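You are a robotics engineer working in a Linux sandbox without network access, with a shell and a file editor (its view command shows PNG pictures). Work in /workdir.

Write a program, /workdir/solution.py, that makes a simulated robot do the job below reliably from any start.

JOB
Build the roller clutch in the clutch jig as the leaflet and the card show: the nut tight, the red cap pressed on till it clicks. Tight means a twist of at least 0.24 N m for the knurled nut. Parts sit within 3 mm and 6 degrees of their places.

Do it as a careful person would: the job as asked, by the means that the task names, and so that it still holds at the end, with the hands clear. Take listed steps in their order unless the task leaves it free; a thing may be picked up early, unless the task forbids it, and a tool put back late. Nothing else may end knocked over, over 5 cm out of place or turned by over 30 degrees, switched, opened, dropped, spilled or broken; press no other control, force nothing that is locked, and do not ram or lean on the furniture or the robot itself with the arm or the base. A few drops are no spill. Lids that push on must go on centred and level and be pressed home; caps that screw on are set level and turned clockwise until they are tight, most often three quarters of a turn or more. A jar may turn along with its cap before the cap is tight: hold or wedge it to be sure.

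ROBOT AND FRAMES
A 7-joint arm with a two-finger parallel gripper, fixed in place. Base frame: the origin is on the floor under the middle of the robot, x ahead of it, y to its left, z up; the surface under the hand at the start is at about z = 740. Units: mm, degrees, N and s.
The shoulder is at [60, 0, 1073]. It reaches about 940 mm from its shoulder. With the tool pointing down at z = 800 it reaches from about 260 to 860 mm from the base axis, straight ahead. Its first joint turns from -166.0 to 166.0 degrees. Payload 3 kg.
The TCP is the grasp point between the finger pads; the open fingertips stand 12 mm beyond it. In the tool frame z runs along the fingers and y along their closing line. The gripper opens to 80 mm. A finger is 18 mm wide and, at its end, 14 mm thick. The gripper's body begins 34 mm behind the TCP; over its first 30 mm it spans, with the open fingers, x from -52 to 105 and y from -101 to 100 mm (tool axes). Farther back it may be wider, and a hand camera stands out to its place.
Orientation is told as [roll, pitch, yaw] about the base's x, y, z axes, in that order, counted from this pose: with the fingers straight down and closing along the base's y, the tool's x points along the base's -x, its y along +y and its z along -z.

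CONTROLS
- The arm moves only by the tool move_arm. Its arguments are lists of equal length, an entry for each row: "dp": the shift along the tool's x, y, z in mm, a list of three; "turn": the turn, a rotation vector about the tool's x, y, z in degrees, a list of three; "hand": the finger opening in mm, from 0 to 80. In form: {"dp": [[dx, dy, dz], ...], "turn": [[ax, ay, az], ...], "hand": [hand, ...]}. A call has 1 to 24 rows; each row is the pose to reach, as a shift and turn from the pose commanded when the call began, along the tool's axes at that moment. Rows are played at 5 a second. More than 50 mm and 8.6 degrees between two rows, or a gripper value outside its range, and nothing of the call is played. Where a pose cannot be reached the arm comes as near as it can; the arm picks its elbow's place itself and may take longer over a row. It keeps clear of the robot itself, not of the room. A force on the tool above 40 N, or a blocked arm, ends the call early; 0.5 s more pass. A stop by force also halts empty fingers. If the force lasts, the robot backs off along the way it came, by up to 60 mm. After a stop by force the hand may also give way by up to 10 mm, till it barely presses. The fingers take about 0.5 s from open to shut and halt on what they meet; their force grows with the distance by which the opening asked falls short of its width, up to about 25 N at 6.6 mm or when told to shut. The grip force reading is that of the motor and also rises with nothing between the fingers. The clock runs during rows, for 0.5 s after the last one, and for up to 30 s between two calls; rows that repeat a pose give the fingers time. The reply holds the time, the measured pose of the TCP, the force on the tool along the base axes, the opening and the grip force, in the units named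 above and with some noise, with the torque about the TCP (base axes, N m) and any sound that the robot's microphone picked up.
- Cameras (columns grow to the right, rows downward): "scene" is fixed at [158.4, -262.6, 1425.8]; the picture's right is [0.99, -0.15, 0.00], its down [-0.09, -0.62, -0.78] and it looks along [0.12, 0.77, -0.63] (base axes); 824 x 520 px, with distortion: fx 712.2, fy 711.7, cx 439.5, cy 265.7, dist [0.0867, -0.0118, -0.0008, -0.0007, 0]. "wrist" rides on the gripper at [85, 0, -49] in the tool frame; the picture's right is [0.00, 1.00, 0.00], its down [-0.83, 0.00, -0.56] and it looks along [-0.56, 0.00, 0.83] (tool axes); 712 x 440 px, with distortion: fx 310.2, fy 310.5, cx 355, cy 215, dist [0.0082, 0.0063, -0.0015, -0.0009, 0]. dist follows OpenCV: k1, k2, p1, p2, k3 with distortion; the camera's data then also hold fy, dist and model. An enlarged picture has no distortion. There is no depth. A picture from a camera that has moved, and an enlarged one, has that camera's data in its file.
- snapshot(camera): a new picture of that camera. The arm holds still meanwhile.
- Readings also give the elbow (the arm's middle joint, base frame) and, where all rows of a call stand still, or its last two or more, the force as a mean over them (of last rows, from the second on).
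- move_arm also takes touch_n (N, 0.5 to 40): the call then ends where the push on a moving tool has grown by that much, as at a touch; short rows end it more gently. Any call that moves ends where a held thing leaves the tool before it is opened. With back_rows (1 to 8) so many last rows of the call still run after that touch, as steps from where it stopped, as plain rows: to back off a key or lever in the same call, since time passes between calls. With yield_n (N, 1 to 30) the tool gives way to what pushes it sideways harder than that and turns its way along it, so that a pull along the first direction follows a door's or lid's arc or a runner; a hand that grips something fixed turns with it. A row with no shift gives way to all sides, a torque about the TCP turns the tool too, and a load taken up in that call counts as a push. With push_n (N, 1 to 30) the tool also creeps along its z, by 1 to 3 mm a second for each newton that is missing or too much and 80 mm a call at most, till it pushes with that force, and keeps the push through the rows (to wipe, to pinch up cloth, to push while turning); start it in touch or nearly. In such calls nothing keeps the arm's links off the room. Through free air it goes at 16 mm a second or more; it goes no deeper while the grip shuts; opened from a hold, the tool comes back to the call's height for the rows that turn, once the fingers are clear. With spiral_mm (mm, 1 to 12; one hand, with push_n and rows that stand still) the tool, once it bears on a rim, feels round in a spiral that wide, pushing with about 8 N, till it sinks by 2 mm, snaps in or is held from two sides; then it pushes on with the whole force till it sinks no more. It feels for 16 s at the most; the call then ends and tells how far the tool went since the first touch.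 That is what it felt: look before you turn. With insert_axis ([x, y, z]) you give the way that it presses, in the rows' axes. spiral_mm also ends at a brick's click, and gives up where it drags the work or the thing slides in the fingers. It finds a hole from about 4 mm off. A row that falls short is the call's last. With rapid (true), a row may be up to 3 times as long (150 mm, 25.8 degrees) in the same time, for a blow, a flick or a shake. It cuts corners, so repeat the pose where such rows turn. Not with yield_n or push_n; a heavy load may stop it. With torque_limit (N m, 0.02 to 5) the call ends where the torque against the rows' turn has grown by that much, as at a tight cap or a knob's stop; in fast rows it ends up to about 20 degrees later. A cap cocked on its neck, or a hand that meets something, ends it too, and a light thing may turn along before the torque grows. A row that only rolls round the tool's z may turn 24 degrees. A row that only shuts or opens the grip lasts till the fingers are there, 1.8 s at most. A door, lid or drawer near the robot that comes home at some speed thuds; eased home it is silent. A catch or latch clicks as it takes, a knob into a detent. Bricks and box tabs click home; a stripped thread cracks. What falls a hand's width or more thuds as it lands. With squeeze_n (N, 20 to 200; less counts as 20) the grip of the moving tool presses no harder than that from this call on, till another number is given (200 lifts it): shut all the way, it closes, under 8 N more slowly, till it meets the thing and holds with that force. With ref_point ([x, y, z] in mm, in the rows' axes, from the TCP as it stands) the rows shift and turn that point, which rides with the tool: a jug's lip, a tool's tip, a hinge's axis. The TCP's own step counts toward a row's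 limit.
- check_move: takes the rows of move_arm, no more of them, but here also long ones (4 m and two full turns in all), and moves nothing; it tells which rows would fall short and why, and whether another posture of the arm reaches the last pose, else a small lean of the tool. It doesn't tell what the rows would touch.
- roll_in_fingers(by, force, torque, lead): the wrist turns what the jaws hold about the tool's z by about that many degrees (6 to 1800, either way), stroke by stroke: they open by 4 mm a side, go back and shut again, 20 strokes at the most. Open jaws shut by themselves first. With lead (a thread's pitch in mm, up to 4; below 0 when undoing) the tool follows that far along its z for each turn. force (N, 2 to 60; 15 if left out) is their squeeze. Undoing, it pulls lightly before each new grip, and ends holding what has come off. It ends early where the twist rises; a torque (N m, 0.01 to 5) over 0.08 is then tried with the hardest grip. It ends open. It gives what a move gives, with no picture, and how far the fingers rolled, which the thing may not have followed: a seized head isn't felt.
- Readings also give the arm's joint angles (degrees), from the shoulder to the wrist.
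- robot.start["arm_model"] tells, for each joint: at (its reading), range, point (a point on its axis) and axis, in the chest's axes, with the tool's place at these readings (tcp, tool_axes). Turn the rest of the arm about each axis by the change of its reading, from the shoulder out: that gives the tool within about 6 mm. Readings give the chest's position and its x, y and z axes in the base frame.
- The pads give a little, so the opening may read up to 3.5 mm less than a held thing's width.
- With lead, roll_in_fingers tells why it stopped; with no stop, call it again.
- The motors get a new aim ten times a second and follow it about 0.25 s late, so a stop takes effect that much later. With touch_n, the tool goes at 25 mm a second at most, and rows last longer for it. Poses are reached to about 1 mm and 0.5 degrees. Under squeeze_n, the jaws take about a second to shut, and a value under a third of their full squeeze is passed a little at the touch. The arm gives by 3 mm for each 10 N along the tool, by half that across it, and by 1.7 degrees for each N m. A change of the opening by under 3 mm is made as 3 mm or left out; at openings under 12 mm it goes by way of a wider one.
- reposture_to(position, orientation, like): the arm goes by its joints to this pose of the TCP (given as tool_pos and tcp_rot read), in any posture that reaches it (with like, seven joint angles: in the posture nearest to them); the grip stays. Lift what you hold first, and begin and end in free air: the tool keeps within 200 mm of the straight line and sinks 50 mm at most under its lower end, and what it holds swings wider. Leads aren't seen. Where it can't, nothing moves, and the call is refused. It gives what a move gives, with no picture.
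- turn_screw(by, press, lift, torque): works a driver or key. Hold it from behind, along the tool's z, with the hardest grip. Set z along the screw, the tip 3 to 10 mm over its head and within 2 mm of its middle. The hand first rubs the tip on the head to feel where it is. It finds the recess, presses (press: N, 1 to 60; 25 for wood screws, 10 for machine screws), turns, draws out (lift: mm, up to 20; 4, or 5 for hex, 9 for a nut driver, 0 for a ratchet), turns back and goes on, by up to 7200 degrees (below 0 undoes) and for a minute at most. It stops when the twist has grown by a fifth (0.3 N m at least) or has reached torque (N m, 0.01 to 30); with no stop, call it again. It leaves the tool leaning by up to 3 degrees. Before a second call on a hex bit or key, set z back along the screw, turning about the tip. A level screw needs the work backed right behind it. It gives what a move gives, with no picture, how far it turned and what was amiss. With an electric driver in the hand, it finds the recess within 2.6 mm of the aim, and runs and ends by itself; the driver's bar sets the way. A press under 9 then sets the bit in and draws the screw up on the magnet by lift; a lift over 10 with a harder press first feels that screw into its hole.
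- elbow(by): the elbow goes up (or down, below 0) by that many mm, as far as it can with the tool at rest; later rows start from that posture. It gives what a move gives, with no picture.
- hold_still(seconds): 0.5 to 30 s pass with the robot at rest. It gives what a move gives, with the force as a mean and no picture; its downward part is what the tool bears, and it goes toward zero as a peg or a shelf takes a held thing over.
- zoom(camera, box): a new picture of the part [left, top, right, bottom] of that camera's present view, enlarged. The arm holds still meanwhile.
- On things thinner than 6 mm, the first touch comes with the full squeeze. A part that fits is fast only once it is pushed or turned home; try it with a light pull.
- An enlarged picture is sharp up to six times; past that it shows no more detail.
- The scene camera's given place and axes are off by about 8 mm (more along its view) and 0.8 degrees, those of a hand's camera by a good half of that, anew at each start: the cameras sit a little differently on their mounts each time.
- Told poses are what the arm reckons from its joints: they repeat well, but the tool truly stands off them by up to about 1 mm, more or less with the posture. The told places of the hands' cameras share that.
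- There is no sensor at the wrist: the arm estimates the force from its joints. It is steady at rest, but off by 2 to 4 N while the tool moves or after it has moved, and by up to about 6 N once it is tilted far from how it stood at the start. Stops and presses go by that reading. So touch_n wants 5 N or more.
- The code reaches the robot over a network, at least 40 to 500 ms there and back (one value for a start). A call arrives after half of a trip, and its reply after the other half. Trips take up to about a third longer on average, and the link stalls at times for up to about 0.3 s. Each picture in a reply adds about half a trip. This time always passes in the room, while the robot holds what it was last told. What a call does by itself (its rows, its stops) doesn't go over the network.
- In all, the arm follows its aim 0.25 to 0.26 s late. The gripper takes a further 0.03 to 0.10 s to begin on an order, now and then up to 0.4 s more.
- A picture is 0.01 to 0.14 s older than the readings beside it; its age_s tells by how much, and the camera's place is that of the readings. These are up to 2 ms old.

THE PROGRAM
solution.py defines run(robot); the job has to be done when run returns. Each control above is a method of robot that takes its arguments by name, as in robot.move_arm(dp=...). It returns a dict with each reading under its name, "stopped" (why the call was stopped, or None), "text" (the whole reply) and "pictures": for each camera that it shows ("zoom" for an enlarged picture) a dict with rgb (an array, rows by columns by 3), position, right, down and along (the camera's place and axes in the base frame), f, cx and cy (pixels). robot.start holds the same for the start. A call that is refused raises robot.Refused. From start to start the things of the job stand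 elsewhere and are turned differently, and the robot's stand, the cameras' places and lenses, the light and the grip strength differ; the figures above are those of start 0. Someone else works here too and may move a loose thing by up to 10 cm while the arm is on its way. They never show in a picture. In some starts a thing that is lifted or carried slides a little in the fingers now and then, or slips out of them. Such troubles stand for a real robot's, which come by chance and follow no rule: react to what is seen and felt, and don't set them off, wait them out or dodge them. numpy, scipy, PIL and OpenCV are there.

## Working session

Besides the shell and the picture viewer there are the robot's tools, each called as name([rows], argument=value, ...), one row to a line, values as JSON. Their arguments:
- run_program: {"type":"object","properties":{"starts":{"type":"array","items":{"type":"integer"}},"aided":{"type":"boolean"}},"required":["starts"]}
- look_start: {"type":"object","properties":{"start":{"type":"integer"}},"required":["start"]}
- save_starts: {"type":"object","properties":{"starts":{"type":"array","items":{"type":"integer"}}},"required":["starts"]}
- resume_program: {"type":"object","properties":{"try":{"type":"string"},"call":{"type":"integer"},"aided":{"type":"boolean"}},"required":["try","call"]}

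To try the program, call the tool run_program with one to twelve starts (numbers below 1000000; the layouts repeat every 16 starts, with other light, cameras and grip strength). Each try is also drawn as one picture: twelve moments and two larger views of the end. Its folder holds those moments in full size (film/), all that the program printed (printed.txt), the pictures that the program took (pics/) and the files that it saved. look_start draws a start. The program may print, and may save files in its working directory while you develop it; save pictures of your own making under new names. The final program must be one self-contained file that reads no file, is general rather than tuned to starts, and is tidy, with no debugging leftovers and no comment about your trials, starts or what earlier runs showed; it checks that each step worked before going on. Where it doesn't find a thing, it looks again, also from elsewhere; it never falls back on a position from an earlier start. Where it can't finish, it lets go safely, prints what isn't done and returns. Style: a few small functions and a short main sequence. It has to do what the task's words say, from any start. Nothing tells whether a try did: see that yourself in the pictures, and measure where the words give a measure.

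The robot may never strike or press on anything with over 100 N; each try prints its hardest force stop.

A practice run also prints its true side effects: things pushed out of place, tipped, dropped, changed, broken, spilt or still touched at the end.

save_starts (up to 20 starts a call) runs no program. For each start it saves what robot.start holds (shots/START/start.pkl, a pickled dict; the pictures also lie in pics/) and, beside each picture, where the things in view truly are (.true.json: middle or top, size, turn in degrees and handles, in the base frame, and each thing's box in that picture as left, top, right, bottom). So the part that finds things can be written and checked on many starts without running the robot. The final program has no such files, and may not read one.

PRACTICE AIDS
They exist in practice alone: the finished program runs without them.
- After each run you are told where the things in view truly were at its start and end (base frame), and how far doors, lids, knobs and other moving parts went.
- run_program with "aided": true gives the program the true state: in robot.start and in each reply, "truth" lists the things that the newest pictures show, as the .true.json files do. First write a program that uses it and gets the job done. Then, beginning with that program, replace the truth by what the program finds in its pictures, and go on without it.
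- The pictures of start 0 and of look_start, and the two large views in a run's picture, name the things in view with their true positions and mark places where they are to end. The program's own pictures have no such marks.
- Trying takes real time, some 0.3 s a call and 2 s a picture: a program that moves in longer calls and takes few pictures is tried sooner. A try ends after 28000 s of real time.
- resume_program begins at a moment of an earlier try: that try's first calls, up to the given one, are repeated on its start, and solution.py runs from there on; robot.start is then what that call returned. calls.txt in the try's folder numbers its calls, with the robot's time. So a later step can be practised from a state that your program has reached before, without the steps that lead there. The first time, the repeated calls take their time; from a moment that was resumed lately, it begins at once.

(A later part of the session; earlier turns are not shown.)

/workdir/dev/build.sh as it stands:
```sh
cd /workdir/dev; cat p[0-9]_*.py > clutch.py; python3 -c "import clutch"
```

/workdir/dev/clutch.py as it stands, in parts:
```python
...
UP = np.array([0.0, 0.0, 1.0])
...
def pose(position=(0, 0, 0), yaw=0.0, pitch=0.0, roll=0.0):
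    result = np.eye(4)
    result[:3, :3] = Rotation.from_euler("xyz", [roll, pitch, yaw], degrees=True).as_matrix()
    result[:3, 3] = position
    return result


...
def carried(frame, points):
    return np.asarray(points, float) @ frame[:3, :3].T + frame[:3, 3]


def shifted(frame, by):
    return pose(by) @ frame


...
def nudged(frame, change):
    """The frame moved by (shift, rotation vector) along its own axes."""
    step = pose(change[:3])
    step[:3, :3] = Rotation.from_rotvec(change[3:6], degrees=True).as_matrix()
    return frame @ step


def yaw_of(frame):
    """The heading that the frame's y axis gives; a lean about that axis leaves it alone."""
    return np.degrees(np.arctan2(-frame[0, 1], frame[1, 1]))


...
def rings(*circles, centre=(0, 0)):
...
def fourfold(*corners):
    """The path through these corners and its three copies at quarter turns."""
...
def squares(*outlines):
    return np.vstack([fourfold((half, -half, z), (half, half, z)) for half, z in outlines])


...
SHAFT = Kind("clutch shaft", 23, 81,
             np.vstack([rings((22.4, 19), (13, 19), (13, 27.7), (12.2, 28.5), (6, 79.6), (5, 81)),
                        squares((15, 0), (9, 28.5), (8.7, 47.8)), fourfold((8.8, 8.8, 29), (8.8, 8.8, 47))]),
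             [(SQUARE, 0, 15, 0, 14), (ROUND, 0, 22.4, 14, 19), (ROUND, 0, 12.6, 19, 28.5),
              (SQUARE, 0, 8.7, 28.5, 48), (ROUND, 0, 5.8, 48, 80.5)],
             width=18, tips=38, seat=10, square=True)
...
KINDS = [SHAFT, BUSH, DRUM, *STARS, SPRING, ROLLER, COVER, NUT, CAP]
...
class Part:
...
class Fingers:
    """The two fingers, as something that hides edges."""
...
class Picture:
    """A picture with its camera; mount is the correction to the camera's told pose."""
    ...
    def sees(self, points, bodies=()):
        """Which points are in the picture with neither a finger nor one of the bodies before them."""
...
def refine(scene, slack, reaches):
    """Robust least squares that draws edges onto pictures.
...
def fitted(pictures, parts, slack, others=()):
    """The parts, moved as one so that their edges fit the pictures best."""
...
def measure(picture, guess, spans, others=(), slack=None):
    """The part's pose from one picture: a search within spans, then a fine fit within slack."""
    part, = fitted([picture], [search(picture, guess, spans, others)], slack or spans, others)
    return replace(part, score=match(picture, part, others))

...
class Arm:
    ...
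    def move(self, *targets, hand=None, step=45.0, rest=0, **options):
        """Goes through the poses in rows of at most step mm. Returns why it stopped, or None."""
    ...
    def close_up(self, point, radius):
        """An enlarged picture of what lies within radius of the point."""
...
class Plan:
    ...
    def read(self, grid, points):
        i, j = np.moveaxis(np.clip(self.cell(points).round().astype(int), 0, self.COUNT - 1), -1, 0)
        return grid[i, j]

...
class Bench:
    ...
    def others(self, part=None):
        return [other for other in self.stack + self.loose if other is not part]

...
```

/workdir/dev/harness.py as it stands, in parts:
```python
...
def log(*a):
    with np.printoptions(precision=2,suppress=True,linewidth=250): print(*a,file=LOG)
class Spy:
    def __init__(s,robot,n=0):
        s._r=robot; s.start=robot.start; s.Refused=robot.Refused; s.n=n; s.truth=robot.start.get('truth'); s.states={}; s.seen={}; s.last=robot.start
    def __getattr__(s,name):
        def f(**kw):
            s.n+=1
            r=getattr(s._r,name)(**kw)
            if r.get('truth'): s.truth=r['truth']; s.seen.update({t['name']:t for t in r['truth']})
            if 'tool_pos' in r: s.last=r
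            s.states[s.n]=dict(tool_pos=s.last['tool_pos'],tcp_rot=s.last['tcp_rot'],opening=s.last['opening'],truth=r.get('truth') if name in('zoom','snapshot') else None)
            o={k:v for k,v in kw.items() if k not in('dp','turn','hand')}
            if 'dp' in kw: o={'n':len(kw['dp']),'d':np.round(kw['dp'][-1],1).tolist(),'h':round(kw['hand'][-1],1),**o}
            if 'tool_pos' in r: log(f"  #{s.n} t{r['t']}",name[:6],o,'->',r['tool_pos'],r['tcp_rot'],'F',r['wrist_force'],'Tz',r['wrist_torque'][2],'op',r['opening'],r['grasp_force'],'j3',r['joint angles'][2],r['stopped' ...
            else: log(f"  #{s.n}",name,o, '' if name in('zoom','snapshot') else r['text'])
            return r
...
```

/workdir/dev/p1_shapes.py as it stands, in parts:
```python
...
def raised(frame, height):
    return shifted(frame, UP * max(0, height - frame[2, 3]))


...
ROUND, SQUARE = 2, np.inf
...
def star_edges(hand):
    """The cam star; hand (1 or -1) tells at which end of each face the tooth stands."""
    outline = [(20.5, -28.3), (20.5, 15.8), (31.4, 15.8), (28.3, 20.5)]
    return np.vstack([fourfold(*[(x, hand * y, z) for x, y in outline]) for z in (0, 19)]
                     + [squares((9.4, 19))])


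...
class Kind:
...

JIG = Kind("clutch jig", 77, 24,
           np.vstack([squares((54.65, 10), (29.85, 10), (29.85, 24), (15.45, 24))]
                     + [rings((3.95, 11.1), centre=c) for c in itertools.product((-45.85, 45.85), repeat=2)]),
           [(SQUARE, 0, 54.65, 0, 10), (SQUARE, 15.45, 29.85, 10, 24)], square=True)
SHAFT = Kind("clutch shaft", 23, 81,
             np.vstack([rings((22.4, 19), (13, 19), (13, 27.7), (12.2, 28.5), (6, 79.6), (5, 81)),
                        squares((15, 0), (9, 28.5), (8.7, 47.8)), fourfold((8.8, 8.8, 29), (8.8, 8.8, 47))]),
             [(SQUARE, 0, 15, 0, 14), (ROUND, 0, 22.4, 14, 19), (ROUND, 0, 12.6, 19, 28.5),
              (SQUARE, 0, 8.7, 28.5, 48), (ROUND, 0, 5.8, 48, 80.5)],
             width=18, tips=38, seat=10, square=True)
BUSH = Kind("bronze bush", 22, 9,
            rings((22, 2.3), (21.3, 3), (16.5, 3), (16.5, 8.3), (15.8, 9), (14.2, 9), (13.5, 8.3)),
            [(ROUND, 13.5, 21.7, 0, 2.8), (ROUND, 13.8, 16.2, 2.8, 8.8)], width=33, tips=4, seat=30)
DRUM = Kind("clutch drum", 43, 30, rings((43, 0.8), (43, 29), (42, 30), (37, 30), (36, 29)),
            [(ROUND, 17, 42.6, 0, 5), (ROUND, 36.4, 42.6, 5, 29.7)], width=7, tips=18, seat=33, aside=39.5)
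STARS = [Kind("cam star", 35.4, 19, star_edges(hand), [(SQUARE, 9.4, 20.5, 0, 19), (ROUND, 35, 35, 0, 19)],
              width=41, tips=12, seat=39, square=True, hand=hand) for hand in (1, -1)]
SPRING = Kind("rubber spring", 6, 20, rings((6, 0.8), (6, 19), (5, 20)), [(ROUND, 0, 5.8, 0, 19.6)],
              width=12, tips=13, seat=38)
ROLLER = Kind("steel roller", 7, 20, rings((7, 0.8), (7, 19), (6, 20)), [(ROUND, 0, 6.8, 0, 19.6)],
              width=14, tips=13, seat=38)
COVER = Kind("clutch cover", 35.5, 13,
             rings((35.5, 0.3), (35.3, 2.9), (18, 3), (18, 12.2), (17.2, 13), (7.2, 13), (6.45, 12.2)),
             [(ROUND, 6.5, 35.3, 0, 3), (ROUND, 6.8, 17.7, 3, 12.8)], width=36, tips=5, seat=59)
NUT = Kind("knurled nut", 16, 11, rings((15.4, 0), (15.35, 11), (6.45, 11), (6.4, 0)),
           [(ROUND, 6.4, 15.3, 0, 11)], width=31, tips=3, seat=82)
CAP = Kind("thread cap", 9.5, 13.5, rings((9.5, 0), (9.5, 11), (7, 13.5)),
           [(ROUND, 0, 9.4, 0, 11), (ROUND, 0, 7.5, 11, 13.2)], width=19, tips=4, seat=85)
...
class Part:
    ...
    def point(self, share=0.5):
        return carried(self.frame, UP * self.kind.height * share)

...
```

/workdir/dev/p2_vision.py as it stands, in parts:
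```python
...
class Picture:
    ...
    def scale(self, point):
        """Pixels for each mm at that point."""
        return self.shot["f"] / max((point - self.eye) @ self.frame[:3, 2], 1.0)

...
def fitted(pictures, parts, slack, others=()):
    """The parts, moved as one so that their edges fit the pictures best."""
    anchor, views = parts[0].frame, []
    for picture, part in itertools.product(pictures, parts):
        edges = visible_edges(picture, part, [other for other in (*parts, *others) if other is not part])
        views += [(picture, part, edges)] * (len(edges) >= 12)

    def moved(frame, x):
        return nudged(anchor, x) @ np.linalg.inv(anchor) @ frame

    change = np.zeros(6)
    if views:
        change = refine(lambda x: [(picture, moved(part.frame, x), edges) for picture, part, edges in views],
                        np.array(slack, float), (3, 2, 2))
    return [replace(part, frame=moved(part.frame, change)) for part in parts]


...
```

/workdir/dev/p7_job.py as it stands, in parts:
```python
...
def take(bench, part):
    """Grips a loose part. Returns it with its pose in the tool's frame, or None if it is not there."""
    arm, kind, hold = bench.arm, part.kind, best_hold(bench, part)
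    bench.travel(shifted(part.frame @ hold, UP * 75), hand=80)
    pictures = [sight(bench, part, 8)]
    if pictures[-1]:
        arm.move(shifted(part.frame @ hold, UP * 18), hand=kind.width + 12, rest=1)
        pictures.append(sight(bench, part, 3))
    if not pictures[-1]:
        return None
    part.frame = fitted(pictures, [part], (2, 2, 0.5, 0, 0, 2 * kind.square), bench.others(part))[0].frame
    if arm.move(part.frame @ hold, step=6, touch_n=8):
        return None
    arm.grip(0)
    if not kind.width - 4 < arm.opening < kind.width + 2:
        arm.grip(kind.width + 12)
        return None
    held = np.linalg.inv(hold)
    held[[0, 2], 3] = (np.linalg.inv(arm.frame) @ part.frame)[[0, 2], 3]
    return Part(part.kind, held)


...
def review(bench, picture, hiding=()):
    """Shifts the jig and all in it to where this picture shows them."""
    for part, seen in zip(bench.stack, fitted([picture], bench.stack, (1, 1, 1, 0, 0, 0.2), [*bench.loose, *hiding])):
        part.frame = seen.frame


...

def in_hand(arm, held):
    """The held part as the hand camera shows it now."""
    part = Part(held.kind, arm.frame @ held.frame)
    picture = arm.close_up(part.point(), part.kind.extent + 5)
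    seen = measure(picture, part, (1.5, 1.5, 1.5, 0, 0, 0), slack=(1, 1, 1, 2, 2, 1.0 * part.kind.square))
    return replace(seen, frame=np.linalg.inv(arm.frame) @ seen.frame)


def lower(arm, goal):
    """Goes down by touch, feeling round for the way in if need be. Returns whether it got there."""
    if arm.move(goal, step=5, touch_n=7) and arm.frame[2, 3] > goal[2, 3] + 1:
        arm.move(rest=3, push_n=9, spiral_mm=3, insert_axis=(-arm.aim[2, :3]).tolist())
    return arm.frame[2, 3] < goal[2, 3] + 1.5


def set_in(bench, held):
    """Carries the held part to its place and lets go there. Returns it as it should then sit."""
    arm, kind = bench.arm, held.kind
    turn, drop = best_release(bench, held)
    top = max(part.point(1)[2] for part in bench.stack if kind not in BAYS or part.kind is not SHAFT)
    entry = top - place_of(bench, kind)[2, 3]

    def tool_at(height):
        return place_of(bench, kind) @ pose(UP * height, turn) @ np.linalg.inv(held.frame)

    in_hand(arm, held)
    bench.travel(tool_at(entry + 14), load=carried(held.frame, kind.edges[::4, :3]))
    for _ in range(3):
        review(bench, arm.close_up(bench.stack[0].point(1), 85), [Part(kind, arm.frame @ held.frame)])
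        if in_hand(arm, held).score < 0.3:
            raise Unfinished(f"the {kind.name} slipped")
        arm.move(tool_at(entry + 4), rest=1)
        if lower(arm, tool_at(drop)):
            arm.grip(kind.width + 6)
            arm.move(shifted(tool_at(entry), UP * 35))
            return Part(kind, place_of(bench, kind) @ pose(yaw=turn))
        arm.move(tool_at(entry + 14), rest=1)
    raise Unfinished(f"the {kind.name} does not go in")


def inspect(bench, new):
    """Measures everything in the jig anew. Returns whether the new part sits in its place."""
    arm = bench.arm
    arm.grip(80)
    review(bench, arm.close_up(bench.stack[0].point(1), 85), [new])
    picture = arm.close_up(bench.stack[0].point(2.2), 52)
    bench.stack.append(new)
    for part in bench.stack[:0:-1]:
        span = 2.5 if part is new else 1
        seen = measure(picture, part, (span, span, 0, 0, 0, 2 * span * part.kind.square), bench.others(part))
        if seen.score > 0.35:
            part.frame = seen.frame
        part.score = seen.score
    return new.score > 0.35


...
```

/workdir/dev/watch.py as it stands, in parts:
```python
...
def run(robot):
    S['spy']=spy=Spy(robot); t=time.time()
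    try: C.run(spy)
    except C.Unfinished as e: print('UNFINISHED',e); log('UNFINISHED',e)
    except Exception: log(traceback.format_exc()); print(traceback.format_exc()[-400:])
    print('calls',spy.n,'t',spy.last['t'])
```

run_program(starts=[8,5], aided=true)

```text
start 8: the program ran to its end; ended at 398 s after 199 calls; force stops 0; side effects: none; picture: runs/021_start8/film.png
truly, at the start (base frame, mm): clutch shaft middle [349.0, 335.0, 780.0], turned -51.0 degrees; bronze bush middle [500.0, -16.0, 744.0], turned -56.0 degrees; clutch drum middle [454.0, 420.0, 755.0], turned 76.0 degrees; cam star middle [376.0, 156.0, 750.0], turned 3.0 degrees; rubber spring middle [407.0, 305.0, 750.0], turned 107.0 degrees; steel roller middle [535.0, 269.0, 750.0], turned -126.0 degrees; rubber spring middle [546.0, -98.0, 750.0], turned -117.0 degrees; steel roller middle [579.0, -43.0, 750.0], turned -180.0 degrees; rubber spring middle [342.0, 222.0, 750.0], turned 109.0 degrees; steel roller middle [361.0, 98.0, 750.0], turned 86.0 degrees; rubber spring middle [474.0, -161.0, 750.0], turned -63.0 degrees; steel roller middle [434.0, 68.0, 750.0], turned -45.0 degrees; clutch cover middle [628.0, 231.0, 746.0], turned -146.0 degrees; knurled nut middle [369.0, 50.0, 745.0], turned -90.0 degrees; thread cap middle [319.0, -141.0, 747.0], turned -1.0 degrees; clutch leaflet middle [815.0, 115.0, 873.0], turned -94.0 degrees
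truly, at the end (base frame, mm): clutch shaft middle [349.0, 335.0, 780.0], turned -51.0 degrees; bronze bush middle [500.0, -16.0, 744.0], turned -56.0 degrees; clutch drum middle [454.0, 420.0, 755.0], turned 76.0 degrees; cam star middle [376.0, 156.0, 750.0], turned 3.0 degrees; rubber spring middle [407.0, 305.0, 750.0], turned 107.0 degrees; steel roller middle [535.0, 269.0, 750.0], turned -126.0 degrees; rubber spring middle [546.0, -98.0, 750.0], turned -117.0 degrees; steel roller middle [579.0, -43.0, 750.0], turned -180.0 degrees; rubber spring middle [342.0, 222.0, 750.0], turned 109.0 degrees; steel roller middle [361.0, 98.0, 750.0], turned 86.0 degrees; rubber spring middle [474.0, -161.0, 750.0], turned -63.0 degrees; steel roller middle [434.0, 68.0, 750.0], turned -45.0 degrees; clutch cover middle [628.0, 231.0, 746.0], turned -146.0 degrees; knurled nut middle [369.0, 50.0, 745.0], turned -90.0 degrees; thread cap middle [296.0, -196.0, 747.0], turned 17.0 degrees; clutch leaflet middle [815.0, 115.0, 873.0], turned -94.0 degrees

start 5: the program ran to its end; ended at 391 s after 186 calls; force stops 0; side effects: none; picture: runs/021_start5/film.png
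truly, at the start (base frame, mm): clutch shaft middle [593.0, 390.0, 780.0], turned 99.0 degrees; bronze bush middle [654.0, 275.0, 744.0], turned 104.0 degrees; clutch drum middle [537.0, 488.0, 755.0], turned 75.0 degrees; cam star middle [384.0, 427.0, 750.0], turned -62.0 degrees; rubber spring middle [444.0, 340.0, 750.0], turned -88.0 degrees; steel roller middle [535.0, 162.0, 750.0], turned 61.0 degrees; rubber spring middle [417.0, 132.0, 750.0], turned -144.0 degrees; steel roller middle [535.0, 65.0, 750.0], turned -32.0 degrees; rubber spring middle [511.0, 286.0, 750.0], turned 96.0 degrees; steel roller middle [418.0, 16.0, 750.0], turned 117.0 degrees; rubber spring middle [363.0, 185.0, 750.0], turned -56.0 degrees; steel roller middle [505.0, 350.0, 750.0], turned -180.0 degrees; clutch cover middle [616.0, 11.0, 746.0], turned 135.0 degrees; knurled nut middle [479.0, 151.0, 745.0], turned 168.0 degrees; thread cap middle [576.0, 273.0, 747.0], turned 41.0 degrees
truly, at the end (base frame, mm): clutch shaft middle [593.0, 390.0, 780.0], turned 99.0 degrees; bronze bush middle [654.0, 275.0, 744.0], turned 104.0 degrees; clutch drum middle [537.0, 488.0, 755.0], turned 75.0 degrees; cam star middle [384.0, 427.0, 750.0], turned -62.0 degrees; rubber spring middle [444.0, 340.0, 750.0], turned -88.0 degrees; steel roller middle [535.0, 162.0, 750.0], turned 61.0 degrees; rubber spring middle [417.0, 132.0, 750.0], turned -144.0 degrees; steel roller middle [535.0, 65.0, 750.0], turned -32.0 degrees; steel roller middle [418.0, 16.0, 750.0], turned 117.0 degrees; rubber spring middle [363.0, 185.0, 750.0], turned -56.0 degrees; steel roller middle [505.0, 350.0, 750.0], turned -180.0 degrees; clutch cover middle [616.0, 11.0, 746.0], turned 135.0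 degrees; knurled nut middle [479.0, 151.0, 745.0], turned 168.0 degrees; thread cap middle [629.0, 201.0, 747.0], turned 65.0 degrees; clutch leaflet middle [805.0, 209.0, 873.0], turned -92.0 degrees; clutch card middle [711.0, 552.0, 829.0], turned -127.0 degrees
```

```bash
cd /workdir/dev; cat > t5.py <<'E'
import sys,pickle
from clutch import *
def load(run):
    V=pickle.load(open(f'/workdir/runs/{run}/views.pkl','rb'))
    for e in V:
        q=dict(e['pic']); q['rgb']=cv2.imdecode(q.pop('png'),1); e['P']=Picture(q,e['mount'],Fingers(e['frame'],e['opening']))
    return V
def bias(V,kinds=KINDS):
    for k in sorted({e['kind'] for e in V}):
        E=[e for e in V if e['kind']==k]; kind=kinds[k]
        S=[measure(e['P'],Part(kind,e['part']),(2,2,0,0,0,3*kind.square)) for e in E]
        ok=[i for i,s in enumerate(S) if s.score>.4]
        if len(ok)<3: print(kind.name,'few'); continue
        E=[E[i] for i in ok]; S=[S[i] for i in ok]
        j,=fitted([e['P'] for e in E],[S[0]],(2,2,2,0,0,2*kind.square))
        d=np.array([(s.frame[:3,3]-j.frame[:3,3])@e['frame'][:3,:2] for s,e in zip(S,E)])
        print(f"{kind.name:14s} dz {j.frame[2,3]-E[0]['part'][2,3]:5.2f} away",np.round(-d[:,0],2),'side',np.round(d[:,1],2),'yaw',np.round([yaw_of(s.frame)-yaw_of(j.frame) for s in S],1) if kind.square else '','sc %.2f'%np.mean([s.score for s in S]))
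if __name__=='__main__':
    np.set_printoptions(linewidth=250,suppress=True)
    for r in ('021_start8','021_start5'): bias(load(r)); print()
E
python3 t5.py
```

```text
clutch shaft   dz  0.21 away [0.3  0.45 0.84 1.19 1.27 1.55 0.23 0.76] side [-0.11  0.13  0.45  0.63  0.03 -0.14 -0.86 -0.85] yaw [ 0.2 -1.2  0.3 -0.4 -0.6  0.1 -1.1 -0.2] sc 0.63
bronze bush    dz  0.09 away [0.1  0.31 0.3  0.24 0.48 0.28 0.42 0.09] side [ 0.   -0.21  0.06  0.07  0.13  0.41 -0.11 -0.35] yaw  sc 0.75
clutch drum    dz  0.12 away [0.18 0.29 0.02 0.41 0.62 0.68 0.42 0.51] side [-0.    0.17  0.14  0.3   0.01  0.17 -0.34 -0.36] yaw  sc 0.75
cam star       dz  0.61 away [0.42 0.82 0.4  0.28 0.64 1.1  0.29 0.4 ] side [ 0.02 -0.12 -0.02  0.22 -0.31 -0.14 -0.2  -0.31] yaw [0.2 0.3 0.1 0.  0.6 0.4 0.2 0.3] sc 0.70
rubber spring  dz  0.03 away [ 0.03 -0.    0.29  0.66  0.73  1.28  0.35  0.4 ] side [ 0.03 -0.08  0.64  0.75  0.08  0.13 -0.62 -0.37] yaw  sc 0.90
steel roller   dz  0.08 away [ 0.08 -0.45  0.41  0.77  0.83  0.57  0.53  0.62] side [ 0.   -0.57  0.26  0.32  0.06  0.2  -0.29 -0.82] yaw  sc 0.89
clutch cover   dz  0.52 away [0.23 0.69 0.29 0.5  0.45 0.85 0.19 0.67] side [-0.04  0.26 -0.02  0.01  0.09 -0.1   0.17 -0.19] yaw  sc 0.72
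knurled nut    dz  0.19 away [ 0.14 -0.15  0.3   0.11  0.28  0.61  0.23  0.28] side [-0.01 -0.34 -0.01  0.44  0.    0.01 -0.38 -0.46] yaw  sc 0.74
thread cap few

clutch shaft   dz  0.26 away [0.25 0.66 0.61 0.81 1.3  1.54 0.71 1.23] side [-0.    0.36  0.36  0.62  0.09  0.2  -0.35 -0.23] yaw [1.1 1.2 1.  0.9 1.  0.8 1.2 1. ] sc 0.62
bronze bush few
clutch drum    dz  0.09 away [0.18 0.56 0.22 0.35 0.25 0.29 0.58 0.45] side [0.09 0.34 0.15 0.04 0.33 0.63 0.25 0.4 ] yaw  sc 0.74
cam star       dz  0.42 away [0.2  0.45 0.59 0.45 0.5  0.62 0.3  0.25] side [ 0.03  0.31 -0.28  0.27 -0.03  0.22  0.11  0.19] yaw [ 0.1 -0.1  0.  -0.  -0.   0.3  0.1  0.2] sc 0.72
rubber spring  dz  0.08 away [0.05 0.11 0.38 0.4  1.1  0.85 0.51 0.55] side [ 0.    0.35  0.65  0.7   0.33  0.41 -0.06 -0.08] yaw  sc 0.91
steel roller   dz  0.07 away [ 0.04 -0.19  0.19  0.32  0.96  0.8   0.55  0.34] side [ 0.    0.34  0.4   0.96  0.45  0.31 -0.39  0.2 ] yaw  sc 0.89
clutch cover   dz  0.23 away [0.19 0.27 0.05 0.14 0.48 0.88 0.42] side [ 0.01  0.31  0.41  0.46  0.34  0.49 -0.4 ] yaw  sc 0.68
knurled nut    dz  0.10 away [0.14 0.08 0.16 0.12 0.37 0.16 0.01 0.3 ] side [ 0.02  0.17  0.46  0.59  0.28  0.41 -0.19  0.09] yaw  sc 0.73
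thread cap few
```

```bash
cd /workdir/dev; cat > t6.py <<'E'
from t5 import *
from mech import overlay
np.set_printoptions(linewidth=250,suppress=True,precision=2)
VS=[load('021_start8'),load('021_start5')]
def shaft(p):
    return np.vstack([rings(*p[:14].reshape(7,2)),squares(*p[14:20].reshape(3,2)),fourfold((p[20],p[20],30),(p[20],p[20],47))])
p0=np.array([22.2,19.6, 23,18.8, 13,19.6, 13,28.3, 12.2,29.1, 6,80, 5,81.2, 15,0.4, 9,29.1, 8.7,48.4, 8.8])
data=[]
for V in VS:
    E=[e for e in V if e['kind']==0]
    S=[measure(e['P'],Part(SHAFT,e['part']),(2,2,0,0,0,3)) for e in E]
    f=pose(np.mean([s.frame[:3,3] for s in S],0)+UP*0.45,np.mean([yaw_of(s.frame) for s in S]))
    ed=shaft(p0); data.append((E,f,[e['P'].sees(carried(f,ed[:,:3]),[Part(SHAFT,shifted(f,UP*0.3))]) for e in E]))
N=len(shaft(p0))
def shaftn(p):
    # keep sample counts fixed
    out=[]
    for (r,z),(r0,_) in zip(p[:14].reshape(7,2),p0[:14].reshape(7,2)):
        e=rings((r0,z)); e[:,:2]*=r/r0; out.append(e)
    for (h,z),(h0,_) in zip(p[14:20].reshape(3,2),p0[14:20].reshape(3,2)):
        e=squares((h0,z)); e[:,:2]*=h/h0; out.append(e)
    e=fourfold((p0[20],p0[20],30),(p0[20],p0[20],47)); e[:,:2]*=p[20]/p0[20]; out.append(e)
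    return np.vstack(out)
def scene(x):
    ed=shaftn(p0+x[:21]); out=[]
    for i,(E,f,vis) in enumerate(data):
        g=nudged(f,np.r_[x[21+3*i:23+3*i],0,0,0,x[23+3*i]])
        out+=[(e['P'],g,ed[v]) for e,v in zip(E,vis)]
    return out
x=refine(scene,np.r_[[.5]*21,[1,1,2]*2],(6,5,4,4,3,3,3,2,2))
print((p0+x[:21])[:20].reshape(-1,2).tolist().__repr__() if 0 else (p0+x[:21]),x[21:])
E
python3 t6.py
```

```text
[22.72 18.94 22.71 18.89 12.78 19.71 12.91 28.28 11.9  29.34  5.95 79.14  5.01 80.82 14.89  0.48  8.94 29.17  8.73 47.8   8.74] [-0.07 -0.04  0.05 -0.08  0.02 -0.46]
```

```bash
cd /workdir/dev; python3 - <<'E'
s=open('p1_shapes.py').read()
old=s[s.index('JIG = Kind('):s.index('             [(SQUARE, 0, 15, 0, 14)')]
new='''JIG = Kind("clutch jig", 77, 24,
           np.vstack([squares((54.65, 9.55), (29.85, 9.55), (29.85, 23.55), (15.45, 23.55))]
                     + [rings((3.95, 10.65), centre=c) for c in itertools.product((-45.85, 45.85), repeat=2)]),
           [(SQUARE, 0, 54.65, 0, 9.6), (SQUARE, 15.45, 29.85, 9.2, 23.6)], square=True)
SHAFT = Kind("clutch shaft", 23, 81,
             np.vstack([rings((22.7, 18.9), (12.8, 19.7), (12.9, 28.3), (11.9, 29.3), (5.95, 79.1), (5, 80.8)),
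                        squares((14.9, 0.5), (8.95, 29.2), (8.75, 47.8)), fourfold((8.75, 8.75, 30), (8.75, 8.75, 47))]),
'''
s=s.replace(old,new)
open('p1_shapes.py','w').write(s)
E
sh build.sh; python3 - <<'E'
import sys; sys.path.insert(0,'/workdir/dev')
from t5 import *
np.set_printoptions(linewidth=250,suppress=True,precision=2)
for r in ('021_start8','021_start5'):
    V=load(r)
    for k in sorted({e['kind'] for e in V}):
        E=[e for e in V if e['kind']==k]; kind=KINDS[k]
        S=[measure(e['P'],Part(kind,shifted(e['part'],UP*0.45)),(2,2,0,0,0,3*kind.square)) for e in E]
        if len(E)<8 or min(s.score for s in S)<.4: continue
        c=np.mean([s.frame[:3,3] for s in S],0)
        d=np.array([(s.frame[:3,3]-c)@e['frame'][:3,:2] for s,e in zip(S,E)])
        print(f"{kind.name:14s} away",-d[:,0],'%.2f'%-d[:,0].mean(),'side',d[:,1],'%.2f'%d[:,1].mean(),'yaw',np.array([yaw_of(s.frame) for s in S]) if kind.square else '','sc %.2f'%np.mean([s.score for s in S]))
E
```

```text
clutch shaft   away [ 0.27  0.01 -0.02  0.02 -0.04 -0.11  0.04 -0.22] -0.01 side [-0.1   0.03 -0.15  0.05  0.15 -0.04 -0.29 -0.24] -0.07 yaw [36.42 39.64 39.4  39.2  38.8  39.11 38.24 39.31] sc 0.73
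bronze bush    away [ 0.04  0.05  0.13 -0.15  0.05 -0.27  0.05 -0.45] -0.07 side [ 0.04 -0.14 -0.11 -0.12  0.12  0.17 -0.04 -0.5 ] -0.07 yaw  sc 0.68
clutch drum    away [ 0.22  0.26 -0.12  0.2   0.27  0.27  0.22 -0.04] 0.16 side [ 0.01  0.24 -0.08  0.2  -0.01  0.16  0.    0.19] 0.09 yaw  sc 0.62
cam star       away [ 0.33  0.54  0.13 -0.12  0.1   0.57  0.09  0.1 ] 0.22 side [-0.04 -0.14 -0.18  0.09 -0.21 -0.15 -0.07 -0.21] -0.11 yaw [2.88 2.87 2.71 2.78 3.15 2.93 2.84 2.83] sc 0.70
rubber spring  away [ 0.3   0.08  0.01  0.22 -0.09  0.28  0.07 -0.05] 0.10 side [ 0.04 -0.08  0.09  0.2   0.06  0.12 -0.08  0.18] 0.07 yaw  sc 0.90
steel roller   away [ 0.24 -0.47  0.21  0.41  0.13 -0.32  0.16  0.05] 0.05 side [ 0.1  -0.44 -0.18 -0.12 -0.03  0.1   0.15 -0.41] -0.11 yaw  sc 0.88
clutch cover   away [-0.01  0.22 -0.01  0.01  0.13  0.29 -0.04  0.2 ] 0.10 side [-0.07  0.22 -0.09 -0.06  0.09 -0.09  0.22 -0.15] 0.01 yaw  sc 0.70
knurled nut    away [ 0.14 -0.28  0.08 -0.23 -0.27 -0.09 -0.06 -0.13] -0.10 side [ 0.03 -0.19 -0.31  0.15 -0.04 -0.08 -0.14 -0.23] -0.10 yaw  sc 0.74
clutch shaft   away [-0.05  0.05 -0.03 -0.23  0.17  0.12 -0.06  0.13] 0.01 side [0.13 0.57 0.02 0.33 0.12 0.25 0.34 0.3 ] 0.26 yaw [10.29  9.29 10.46 10.3  10.01 10.24  7.95 10.65] sc 0.74
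clutch drum    away [-0.04  0.27  0.16  0.25  0.21  0.15  0.32  0.14] 0.18 side [0.24 0.61 0.27 0.27 0.23 0.56 0.21 0.47] 0.36 yaw  sc 0.62
cam star       away [-0.01  0.09  0.24 -0.05  0.26  0.11  0.1  -0.14] 0.07 side [-0.06  0.26 -0.3   0.31  0.1   0.34  0.07  0.23] 0.12 yaw [27.6  27.46 27.61 27.55 27.6  27.78 27.75 27.72] sc 0.70
rubber spring  away [ 0.2   0.06  0.2   0.03  0.41 -0.02  0.16  0.01] 0.13 side [0.1  0.45 0.26 0.33 0.26 0.35 0.36 0.36] 0.31 yaw  sc 0.91
steel roller   away [ 0.2  -0.21 -0.   -0.03  0.25 -0.1   0.17 -0.26] 0.00 side [ 0.1   0.49 -0.01  0.55  0.38  0.27  0.04  0.65] 0.31 yaw  sc 0.88
knurled nut    away [ 0.07 -0.16 -0.01 -0.18 -0.12 -0.38 -0.29 -0.09] -0.15 side [ 0.15  0.31  0.28  0.39  0.21  0.44 -0.01  0.27] 0.25 yaw  sc 0.73
```

```bash
cd /workdir/dev; cat > t6.py <<'E'
from t5 import *
np.set_printoptions(linewidth=250,suppress=True,precision=2)
VS=[load('021_start8'),load('021_start5')]
def fit(kind,circles):
    p0=np.array(circles,float); n=p0.size; k=KINDS.index(kind); data=[]
    def edges(p):
        out=[]
        for (r,z),(r0,_) in zip(p.reshape(-1,2),p0):
            e=rings((r0,z)); e[:,:2]*=r/r0; out.append(e)
        return np.vstack(out)
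    for V in VS:
        E=[e for e in V if e['kind']==k]
        S=[measure(e['P'],Part(kind,e['part']),(2,2,0,0,0,0)) for e in E]
        if len(E)<7 or min(s.score for s in S)<.4: continue
        f=pose(np.mean([s.frame[:3,3] for s in S],0)+UP*0.45)
        data.append((E,f,[e['P'].sees(carried(f,edges(p0)[:,:3]),[Part(kind,f)]) for e in E]))
    def scene(x):
        ed=edges(p0.ravel()+x[:n]); out=[]
        for i,(E,f,vis) in enumerate(data):
            g=nudged(f,np.r_[x[n+2*i:n+2+2*i],0,0,0,0]); out+=[(e['P'],g,ed[v]) for e,v in zip(E,vis)]
        return out
    x=refine(scene,np.r_[[.4]*n,[1,1]*len(data)],(5,4,4,3,3,3,2,2))
    p=(p0.ravel()+x[:n]).reshape(-1,2); k2=replace(kind,edges=edges(p)); print(kind.name,[tuple(np.round(q,2).tolist()) for q in p])
    for E,f,_ in data:
        S=[measure(e['P'],Part(k2,f),(2,2,0,0,0,0)) for e in E]; c=np.mean([s.frame[:3,3] for s in S],0)
        d=np.array([(s.frame[:3,3]-c)@e['frame'][:3,:2] for s,e in zip(S,E)]); print('    away',-d[:,0],'%.2f'%-d[:,0].mean(),'sc %.2f'%np.mean([s.score for s in S]))
fit(BUSH,[(22,2.1),(21.3,2.8),(16.5,2.8),(16.5,8),(15.8,8.7),(14.2,8.7),(13.5,8)])
fit(DRUM,[(43,.6),(43,28.7),(42,29.7),(37,29.7),(36,28.7)])
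fit(SPRING,[(6,.8),(6,19),(5,20)])
fit(ROLLER,[(7,.8),(7,19),(6,20)])
fit(COVER,[(35.5,.3),(35.3,2.7),(18,2.8),(18,12),(17.2,12.8),(7.2,12.8),(6.45,12)])
fit(NUT,[(15.4,0),(15.35,10.7),(6.45,10.7),(6.4,0)])
E
python3 t6.py
```

```text
bronze bush [(21.86, 2.31), (21.17, 3.15), (16.15, 3.07), (16.43, 8.03), (15.69, 8.67), (13.97, 8.72), (13.37, 7.8)]
    away [-0.1   0.09  0.1  -0.03  0.01 -0.15 -0.   -0.28] -0.05 sc 0.90
clutch drum [(42.82, 0.78), (42.75, 28.87), (41.74, 29.9), (36.94, 29.86), (35.75, 28.63)]
    away [ 0.12  0.14 -0.21  0.07  0.08 -0.01  0.05  0.06] 0.04 sc 0.81
    away [-0.2   0.11  0.06  0.06  0.01 -0.02  0.15 -0.06] 0.01 sc 0.77
rubber spring [(6.0, 1.1), (5.99, 19.08), (4.97, 20.14)]
    away [ 0.22 -0.06 -0.07  0.09 -0.19  0.14 -0.02 -0.19] -0.01 sc 0.91
    away [ 0.11 -0.06  0.11 -0.09  0.34 -0.14  0.08 -0.12] 0.03 sc 0.91
steel roller [(6.95, 1.06), (6.97, 19.1), (5.98, 20.15)]
    away [ 0.13 -0.58  0.13  0.25  0.01 -0.46  0.06 -0.09] -0.07 sc 0.89
    away [ 0.11 -0.35 -0.09 -0.16  0.17 -0.23  0.09 -0.37] -0.10 sc 0.89
clutch cover [(35.27, 0.73), (35.24, 2.85), (17.71, 3.05), (17.88, 12.17), (17.22, 13.02), (7.06, 13.13), (6.43, 12.22)]
    away [-0.06  0.15 -0.05 -0.02  0.07  0.25 -0.07  0.16] 0.05 sc 0.77
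    away [ 0.21  0.15 -0.04 -0.07 -0.08  0.1  -0.01] 0.04 sc 0.72
knurled nut [(15.49, 0.04), (15.38, 10.78), (6.43, 10.75), (6.47, 0.09)]
    away [ 0.26 -0.12  0.19 -0.05 -0.11  0.1   0.02 -0.  ] 0.03 sc 0.77
    away [ 0.15  0.07  0.08 -0.03  0.04 -0.25 -0.19  0.02] -0.01 sc 0.76
```

```bash
cd /workdir/dev; python3 - <<'E'
s=open('p1_shapes.py').read()
old=s[s.index('BUSH = Kind('):s.index('CAP = Kind(')]
new='''BUSH = Kind("bronze bush", 22, 9,
            rings((21.85, 2.3), (21.15, 3.15), (16.15, 3.1), (16.4, 8), (15.7, 8.7), (14, 8.7), (13.35, 7.8)),
            [(ROUND, 13.5, 21.7, 0, 2.8), (ROUND, 13.8, 16.1, 2.8, 8.6)], width=33, tips=4, seat=30)
DRUM = Kind("clutch drum", 43, 30, rings((42.8, 0.8), (42.75, 28.9), (41.75, 29.9), (36.95, 29.9), (35.75, 28.6)),
            [(ROUND, 17, 42.6, 0, 5), (ROUND, 36.2, 42.6, 5, 29.7)], width=7, tips=18, seat=33, aside=39.3)
STARS = [Kind("cam star", 35.4, 19, star_edges(hand), [(SQUARE, 9.4, 20.5, 0, 19), (ROUND, 35, 35, 0, 19)],
              width=41, tips=12, seat=39, square=True, hand=hand) for hand in (1, -1)]
SPRING = Kind("rubber spring", 6, 20, rings((6, 1.1), (6, 19.1), (5, 20.1)), [(ROUND, 0, 5.8, 0, 19.6)],
              width=12, tips=13, seat=38)
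ROLLER = Kind("steel roller", 7, 20, rings((7, 1.1), (7, 19.1), (6, 20.1)), [(ROUND, 0, 6.8, 0, 19.6)],
              width=14, tips=13, seat=38)
COVER = Kind("clutch cover", 35.5, 13,
             rings((35.3, 0.7), (35.25, 2.85), (17.7, 3), (17.9, 12.2), (17.2, 13), (7.1, 13.1), (6.45, 12.2)),
             [(ROUND, 6.5, 35.3, 0, 2.9), (ROUND, 6.8, 17.7, 2.5, 12.8)], width=36, tips=5, seat=59)
NUT = Kind("knurled nut", 16, 11, rings((15.5, 0), (15.4, 10.8), (6.45, 10.8), (6.45, 0)),
           [(ROUND, 6.4, 15.3, 0, 10.8)], width=31, tips=3, seat=82.5)
'''
s=s.replace(old,new)
s=s.replace("for z in (0, 19)]\n                     + [squares((9.4, 19))])","for z in (0.2, 19.1)]\n                     + [squares((9.4, 19.1))])")
open('p1_shapes.py','w').write(s)

s=open('p2_vision.py').read()
s=s.replace("""                        np.array(slack, float), (3, 2, 2))""","""                        np.array(slack, float), (np.clip(0.5 * pictures[0].scale(parts[0].point()), 3, 6), 3, 2, 2))""")
open('p2_vision.py','w').write(s)

s=open('p7_job.py').read()
s=s.replace('''    held = np.linalg.inv(hold)
    held[[0, 2], 3] = (np.linalg.inv(arm.frame) @ part.frame)[[0, 2], 3]
''','''    held = np.linalg.inv(hold) @ pose(yaw=yaw_of(hold))
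    held[[0, 2], 3] = (np.linalg.inv(arm.frame) @ part.frame)[[0, 2], 3]
''')
s=s.replace('''    seen = measure(picture, part, (1.5, 1.5, 1.5, 0, 0, 0), slack=(1, 1, 1, 2, 2, 1.0 * part.kind.square))''',
'''    seen = measure(picture, part, (4, 0, 5, 0, 6, 0), slack=(2, 0.3, 2, 0.5, 3, 0))''')
s=s.replace('''    if arm.move(goal, step=5, touch_n=7) and arm.frame[2, 3] > goal[2, 3] + 1:
        arm.move(rest=3, push_n=9, spiral_mm=3, insert_axis=(-arm.aim[2, :3]).tolist())
    return arm.frame[2, 3] < goal[2, 3] + 1.5''','''    if arm.move(goal, step=5, touch_n=7) and arm.frame[2, 3] > goal[2, 3] + 2.5:
        arm.move(rest=3, push_n=9, spiral_mm=3, insert_axis=(-arm.aim[2, :3]).tolist())
        if arm.frame[2, 3] < goal[2, 3] - 1:
            arm.move(raised(arm.frame, goal[2, 3]), step=5, rest=1)
    return arm.frame[2, 3] < goal[2, 3] + 2.5''')
s=s.replace("    in_hand(arm, held)\n    bench.travel","    bench.travel")
s=s.replace('''            arm.move(shifted(tool_at(entry), UP * 35))''','''            arm.move(raised(arm.aim, tool_at(entry + 35)[2, 3]), step=25)''')
s=s.replace('''    review(bench, arm.close_up(bench.stack[0].point(1), 85), [new])
    picture = arm.close_up(bench.stack[0].point(2.2), 52)
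    bench.stack.append(new)
    for part in bench.stack[:0:-1]:
        span = 2.5 if part is new else 1
        seen = measure(picture, part, (span, span, 0, 0, 0, 2 * span * part.kind.square), bench.others(part))''','''    picture = arm.close_up(bench.stack[0].point(1.5), 68)
    review(bench, picture, [new])
    bench.stack.append(new)
    for part in bench.stack[:0:-1]:
        span = 2.5 if part is new else 1
        seen = measure(picture, part, (span, span, 0, 0, 0, 4 * (part.kind in STARS)), bench.others(part),
                       slack=(1, 1, 0, 0, 0, 1.0 * part.kind.square))''')
open('p7_job.py','w').write(s)
s=open('harness.py').read()
s=s.replace("            r=getattr(s._r,name)(**kw)\n","            t0=time.time(); r=getattr(s._r,name)(**kw); s.wall[name]=s.wall.get(name,0)+time.time()-t0\n").replace("s.last=robot.start\n","s.last=robot.start; s.wall={}\n",1)
open('harness.py','w').write(s)
s=open('watch.py').read()
s=s.replace("print('calls',spy.n,'t',spy.last['t'])","log('WALL',round(time.time()-t),{k:round(v) for k,v in spy.wall.items()})")
open('watch.py','w').write(s)
E
sh build.sh; cat > /workdir/solution.py <<'E'
import sys; sys.path.insert(0,'/workdir/dev')
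from watch import run
E
```

```text
(no output)
```

run_program(starts=[1,2,4,6], aided=true)

```text
start 1: the program ran to its end; ended at 646 s after 342 calls; force stops 0; side effects: none; picture: runs/022_start1/film.png
truly, at the start (base frame, mm): clutch shaft middle [236.0, 447.0, 780.0], turned -157.0 degrees; bronze bush middle [397.0, 637.0, 744.0], turned 156.0 degrees; clutch drum middle [-32.0, 764.0, 755.0], turned 92.0 degrees; cam star middle [176.0, 714.0, 750.0], turned -96.0 degrees; rubber spring middle [362.0, 540.0, 750.0], turned 96.0 degrees; steel roller middle [325.0, 350.0, 750.0], turned -110.0 degrees; rubber spring middle [270.0, 341.0, 750.0], turned 122.0 degrees; steel roller middle [545.0, 369.0, 750.0], turned 52.0 degrees; rubber spring middle [259.0, 685.0, 750.0], turned 52.0 degrees; steel roller middle [339.0, 401.0, 750.0], turned 125.0 degrees; rubber spring middle [206.0, 368.0, 750.0], turned -75.0 degrees; steel roller middle [416.0, 432.0, 750.0], turned 169.0 degrees; clutch cover middle [94.0, 597.0, 746.0], turned 177.0 degrees; knurled nut middle [279.0, 738.0, 745.0], turned 6.0 degrees; thread cap middle [333.0, 476.0, 747.0], turned -159.0 degrees
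truly, at the end (base frame, mm): clutch drum middle [267.0, 586.0, 788.0], turned 76.0 degrees; clutch cover middle [267.0, 585.0, 805.0], turned 160.0 degrees; knurled nut middle [267.0, 585.0, 817.0], turned 7.0 degrees; thread cap middle [267.0, 585.0, 831.0], turned -159.0 degrees; clutch leaflet middle [477.0, 793.0, 873.0], turned -46.0 degrees; clutch card middle [171.0, 950.0, 829.0], turned -53.0 degrees

start 2: the program ran to its end; ended at 585 s after 345 calls; force stops 0; side effects: none; picture: runs/022_start2/film.png
truly, at the start (base frame, mm): clutch shaft middle [644.0, -71.0, 780.0], turned 18.0 degrees; bronze bush middle [579.0, -310.0, 744.0], turned 37.0 degrees; clutch drum middle [519.0, -174.0, 755.0], turned 79.0 degrees; cam star middle [327.0, -238.0, 750.0], turned -141.0 degrees; rubber spring middle [378.0, -115.0, 750.0], turned 49.0 degrees; steel roller middle [363.0, -399.0, 750.0], turned -160.0 degrees; rubber spring middle [396.0, -156.0, 750.0], turned -32.0 degrees; steel roller middle [376.0, -296.0, 750.0], turned 97.0 degrees; rubber spring middle [213.0, -369.0, 750.0], turned 37.0 degrees; steel roller middle [510.0, -389.0, 750.0], turned 15.0 degrees; rubber spring middle [192.0, -344.0, 750.0], turned 19.0 degrees; steel roller middle [251.0, -443.0, 750.0], turned 50.0 degrees; clutch cover middle [399.0, -537.0, 746.0], turned 141.0 degrees; knurled nut middle [160.0, -377.0, 745.0], turned 130.0 degrees; thread cap middle [423.0, -87.0, 747.0], turned -63.0 degrees; clutch card middle [754.0, -274.0, 829.0], turned -167.0 degrees
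truly, at the end (base frame, mm): clutch drum middle [444.0, -338.0, 788.0], turned 62.0 degrees; clutch cover middle [444.0, -337.0, 805.0], turned 154.0 degrees; knurled nut middle [443.0, -337.0, 817.0], turned 143.0 degrees; thread cap middle [443.0, -337.0, 831.0], turned -95.0 degrees; clutch leaflet middle [618.0, -613.0, 873.0], turned -131.0 degrees; clutch card middle [754.0, -274.0, 829.0], turned -167.0 degrees

start 4: the program ran to its end; ended at 880 s after 358 calls; force stops 0; side effects: none; picture: runs/022_start4/film.png
truly, at the start (base frame, mm): clutch shaft middle [697.0, -43.0, 780.0], turned -44.0 degrees; bronze bush middle [526.0, 226.0, 744.0], turned 53.0 degrees; clutch drum middle [523.0, 418.0, 755.0], turned -8.0 degrees; cam star middle [370.0, 395.0, 750.0], turned -150.0 degrees; rubber spring middle [665.0, -164.0, 750.0], turned 109.0 degrees; steel roller middle [656.0, 113.0, 750.0], turned 167.0 degrees; rubber spring middle [458.0, 95.0, 750.0], turned 134.0 degrees; steel roller middle [364.0, -85.0, 750.0], turned 135.0 degrees; rubber spring middle [741.0, 115.0, 750.0], turned 14.0 degrees; steel roller middle [666.0, 279.0, 750.0], turned 46.0 degrees; rubber spring middle [653.0, 39.0, 750.0], turned -67.0 degrees; steel roller middle [532.0, -122.0, 750.0], turned 55.0 degrees; clutch cover middle [453.0, 5.0, 746.0], turned -85.0 degrees; knurled nut middle [473.0, 314.0, 745.0], turned -106.0 degrees; thread cap middle [543.0, 319.0, 747.0], turned -65.0 degrees; clutch leaflet middle [872.0, 110.0, 873.0], turned -88.0 degrees
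truly, at the end (base frame, mm): clutch drum middle [552.0, 125.0, 788.0], turned -36.0 degrees; cam star middle [552.0, 125.0, 789.0], turned 177.0 degrees; steel roller middle [525.0, 130.0, 788.0], turned 53.0 degrees; steel roller middle [547.0, 98.0, 788.0], turned -149.0 degrees; rubber spring middle [524.0, 117.0, 788.0], turned -60.0 degrees; clutch cover middle [552.0, 125.0, 805.0], turned -75.0 degrees; knurled nut middle [552.0, 125.0, 817.0], turned -139.0 degrees; thread cap middle [552.0, 125.0, 831.0], turned -79.0 degrees; clutch leaflet middle [872.0, 110.0, 873.0], turned -88.0 degrees; clutch card middle [793.0, 457.0, 829.0], turned -108.0 degrees

start 6: the program ran to its end; ended at 458 s after 267 calls; force stops 0; side effects: none; picture: runs/022_start6/film.png
truly, at the start (base frame, mm): clutch shaft middle [296.0, 435.0, 780.0], turned 129.0 degrees; bronze bush middle [420.0, 319.0, 744.0], turned -119.0 degrees; clutch drum middle [279.0, 806.0, 755.0], turned -72.0 degrees; cam star middle [119.0, 727.0, 750.0], turned 169.0 degrees; rubber spring middle [583.0, 466.0, 750.0], turned -43.0 degrees; steel roller middle [422.0, 420.0, 750.0], turned -68.0 degrees; rubber spring middle [505.0, 313.0, 750.0], turned -127.0 degrees; steel roller middle [622.0, 606.0, 750.0], turned -47.0 degrees; rubber spring middle [553.0, 547.0, 750.0], turned 104.0 degrees; steel roller middle [470.0, 413.0, 750.0], turned 141.0 degrees; rubber spring middle [632.0, 459.0, 750.0], turned -4.0 degrees; steel roller middle [543.0, 453.0, 750.0], turned -71.0 degrees; clutch cover middle [419.0, 742.0, 746.0], turned 126.0 degrees; knurled nut middle [367.0, 578.0, 745.0], turned -171.0 degrees; thread cap middle [540.0, 391.0, 747.0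], turned -76.0 degrees
truly, at the end (base frame, mm): clutch shaft middle [443.0, 550.0, 790.0], turned 135.0 degrees; clutch drum middle [443.0, 550.0, 788.0], turned 138.0 degrees; cam star middle [443.0, 550.0, 789.0], turned 136.0 degrees; steel roller middle [420.0, 534.0, 788.0], turned -51.0 degrees; rubber spring middle [417.0, 563.0, 788.0], turned -155.0 degrees; steel roller middle [427.0, 573.0, 788.0], turned 30.0 degrees; rubber spring middle [455.0, 577.0, 788.0], turned 120.0 degrees; steel roller middle [466.0, 566.0, 788.0], turned 158.0 degrees; rubber spring middle [431.0, 524.0, 788.0], turned 10.0 degrees; clutch cover middle [422.0, 738.0, 746.0], turned 130.0 degrees; knurled nut middle [367.0, 578.0, 745.0], turned -171.0 degrees; thread cap middle [540.0, 391.0, 747.0], turned -76.0 degrees; clutch leaflet middle [663.0, 769.0, 873.0], turned -45.0 degrees; clutch card middle [390.0, 981.0, 829.0], turned -18.0 degrees; grey plug middle [203.0, 964.0, 747.0], turned -45.0 degrees; grey lead middle [95.0, 855.0, 743.0]
UNFINISHED the clutch cover slipped
```

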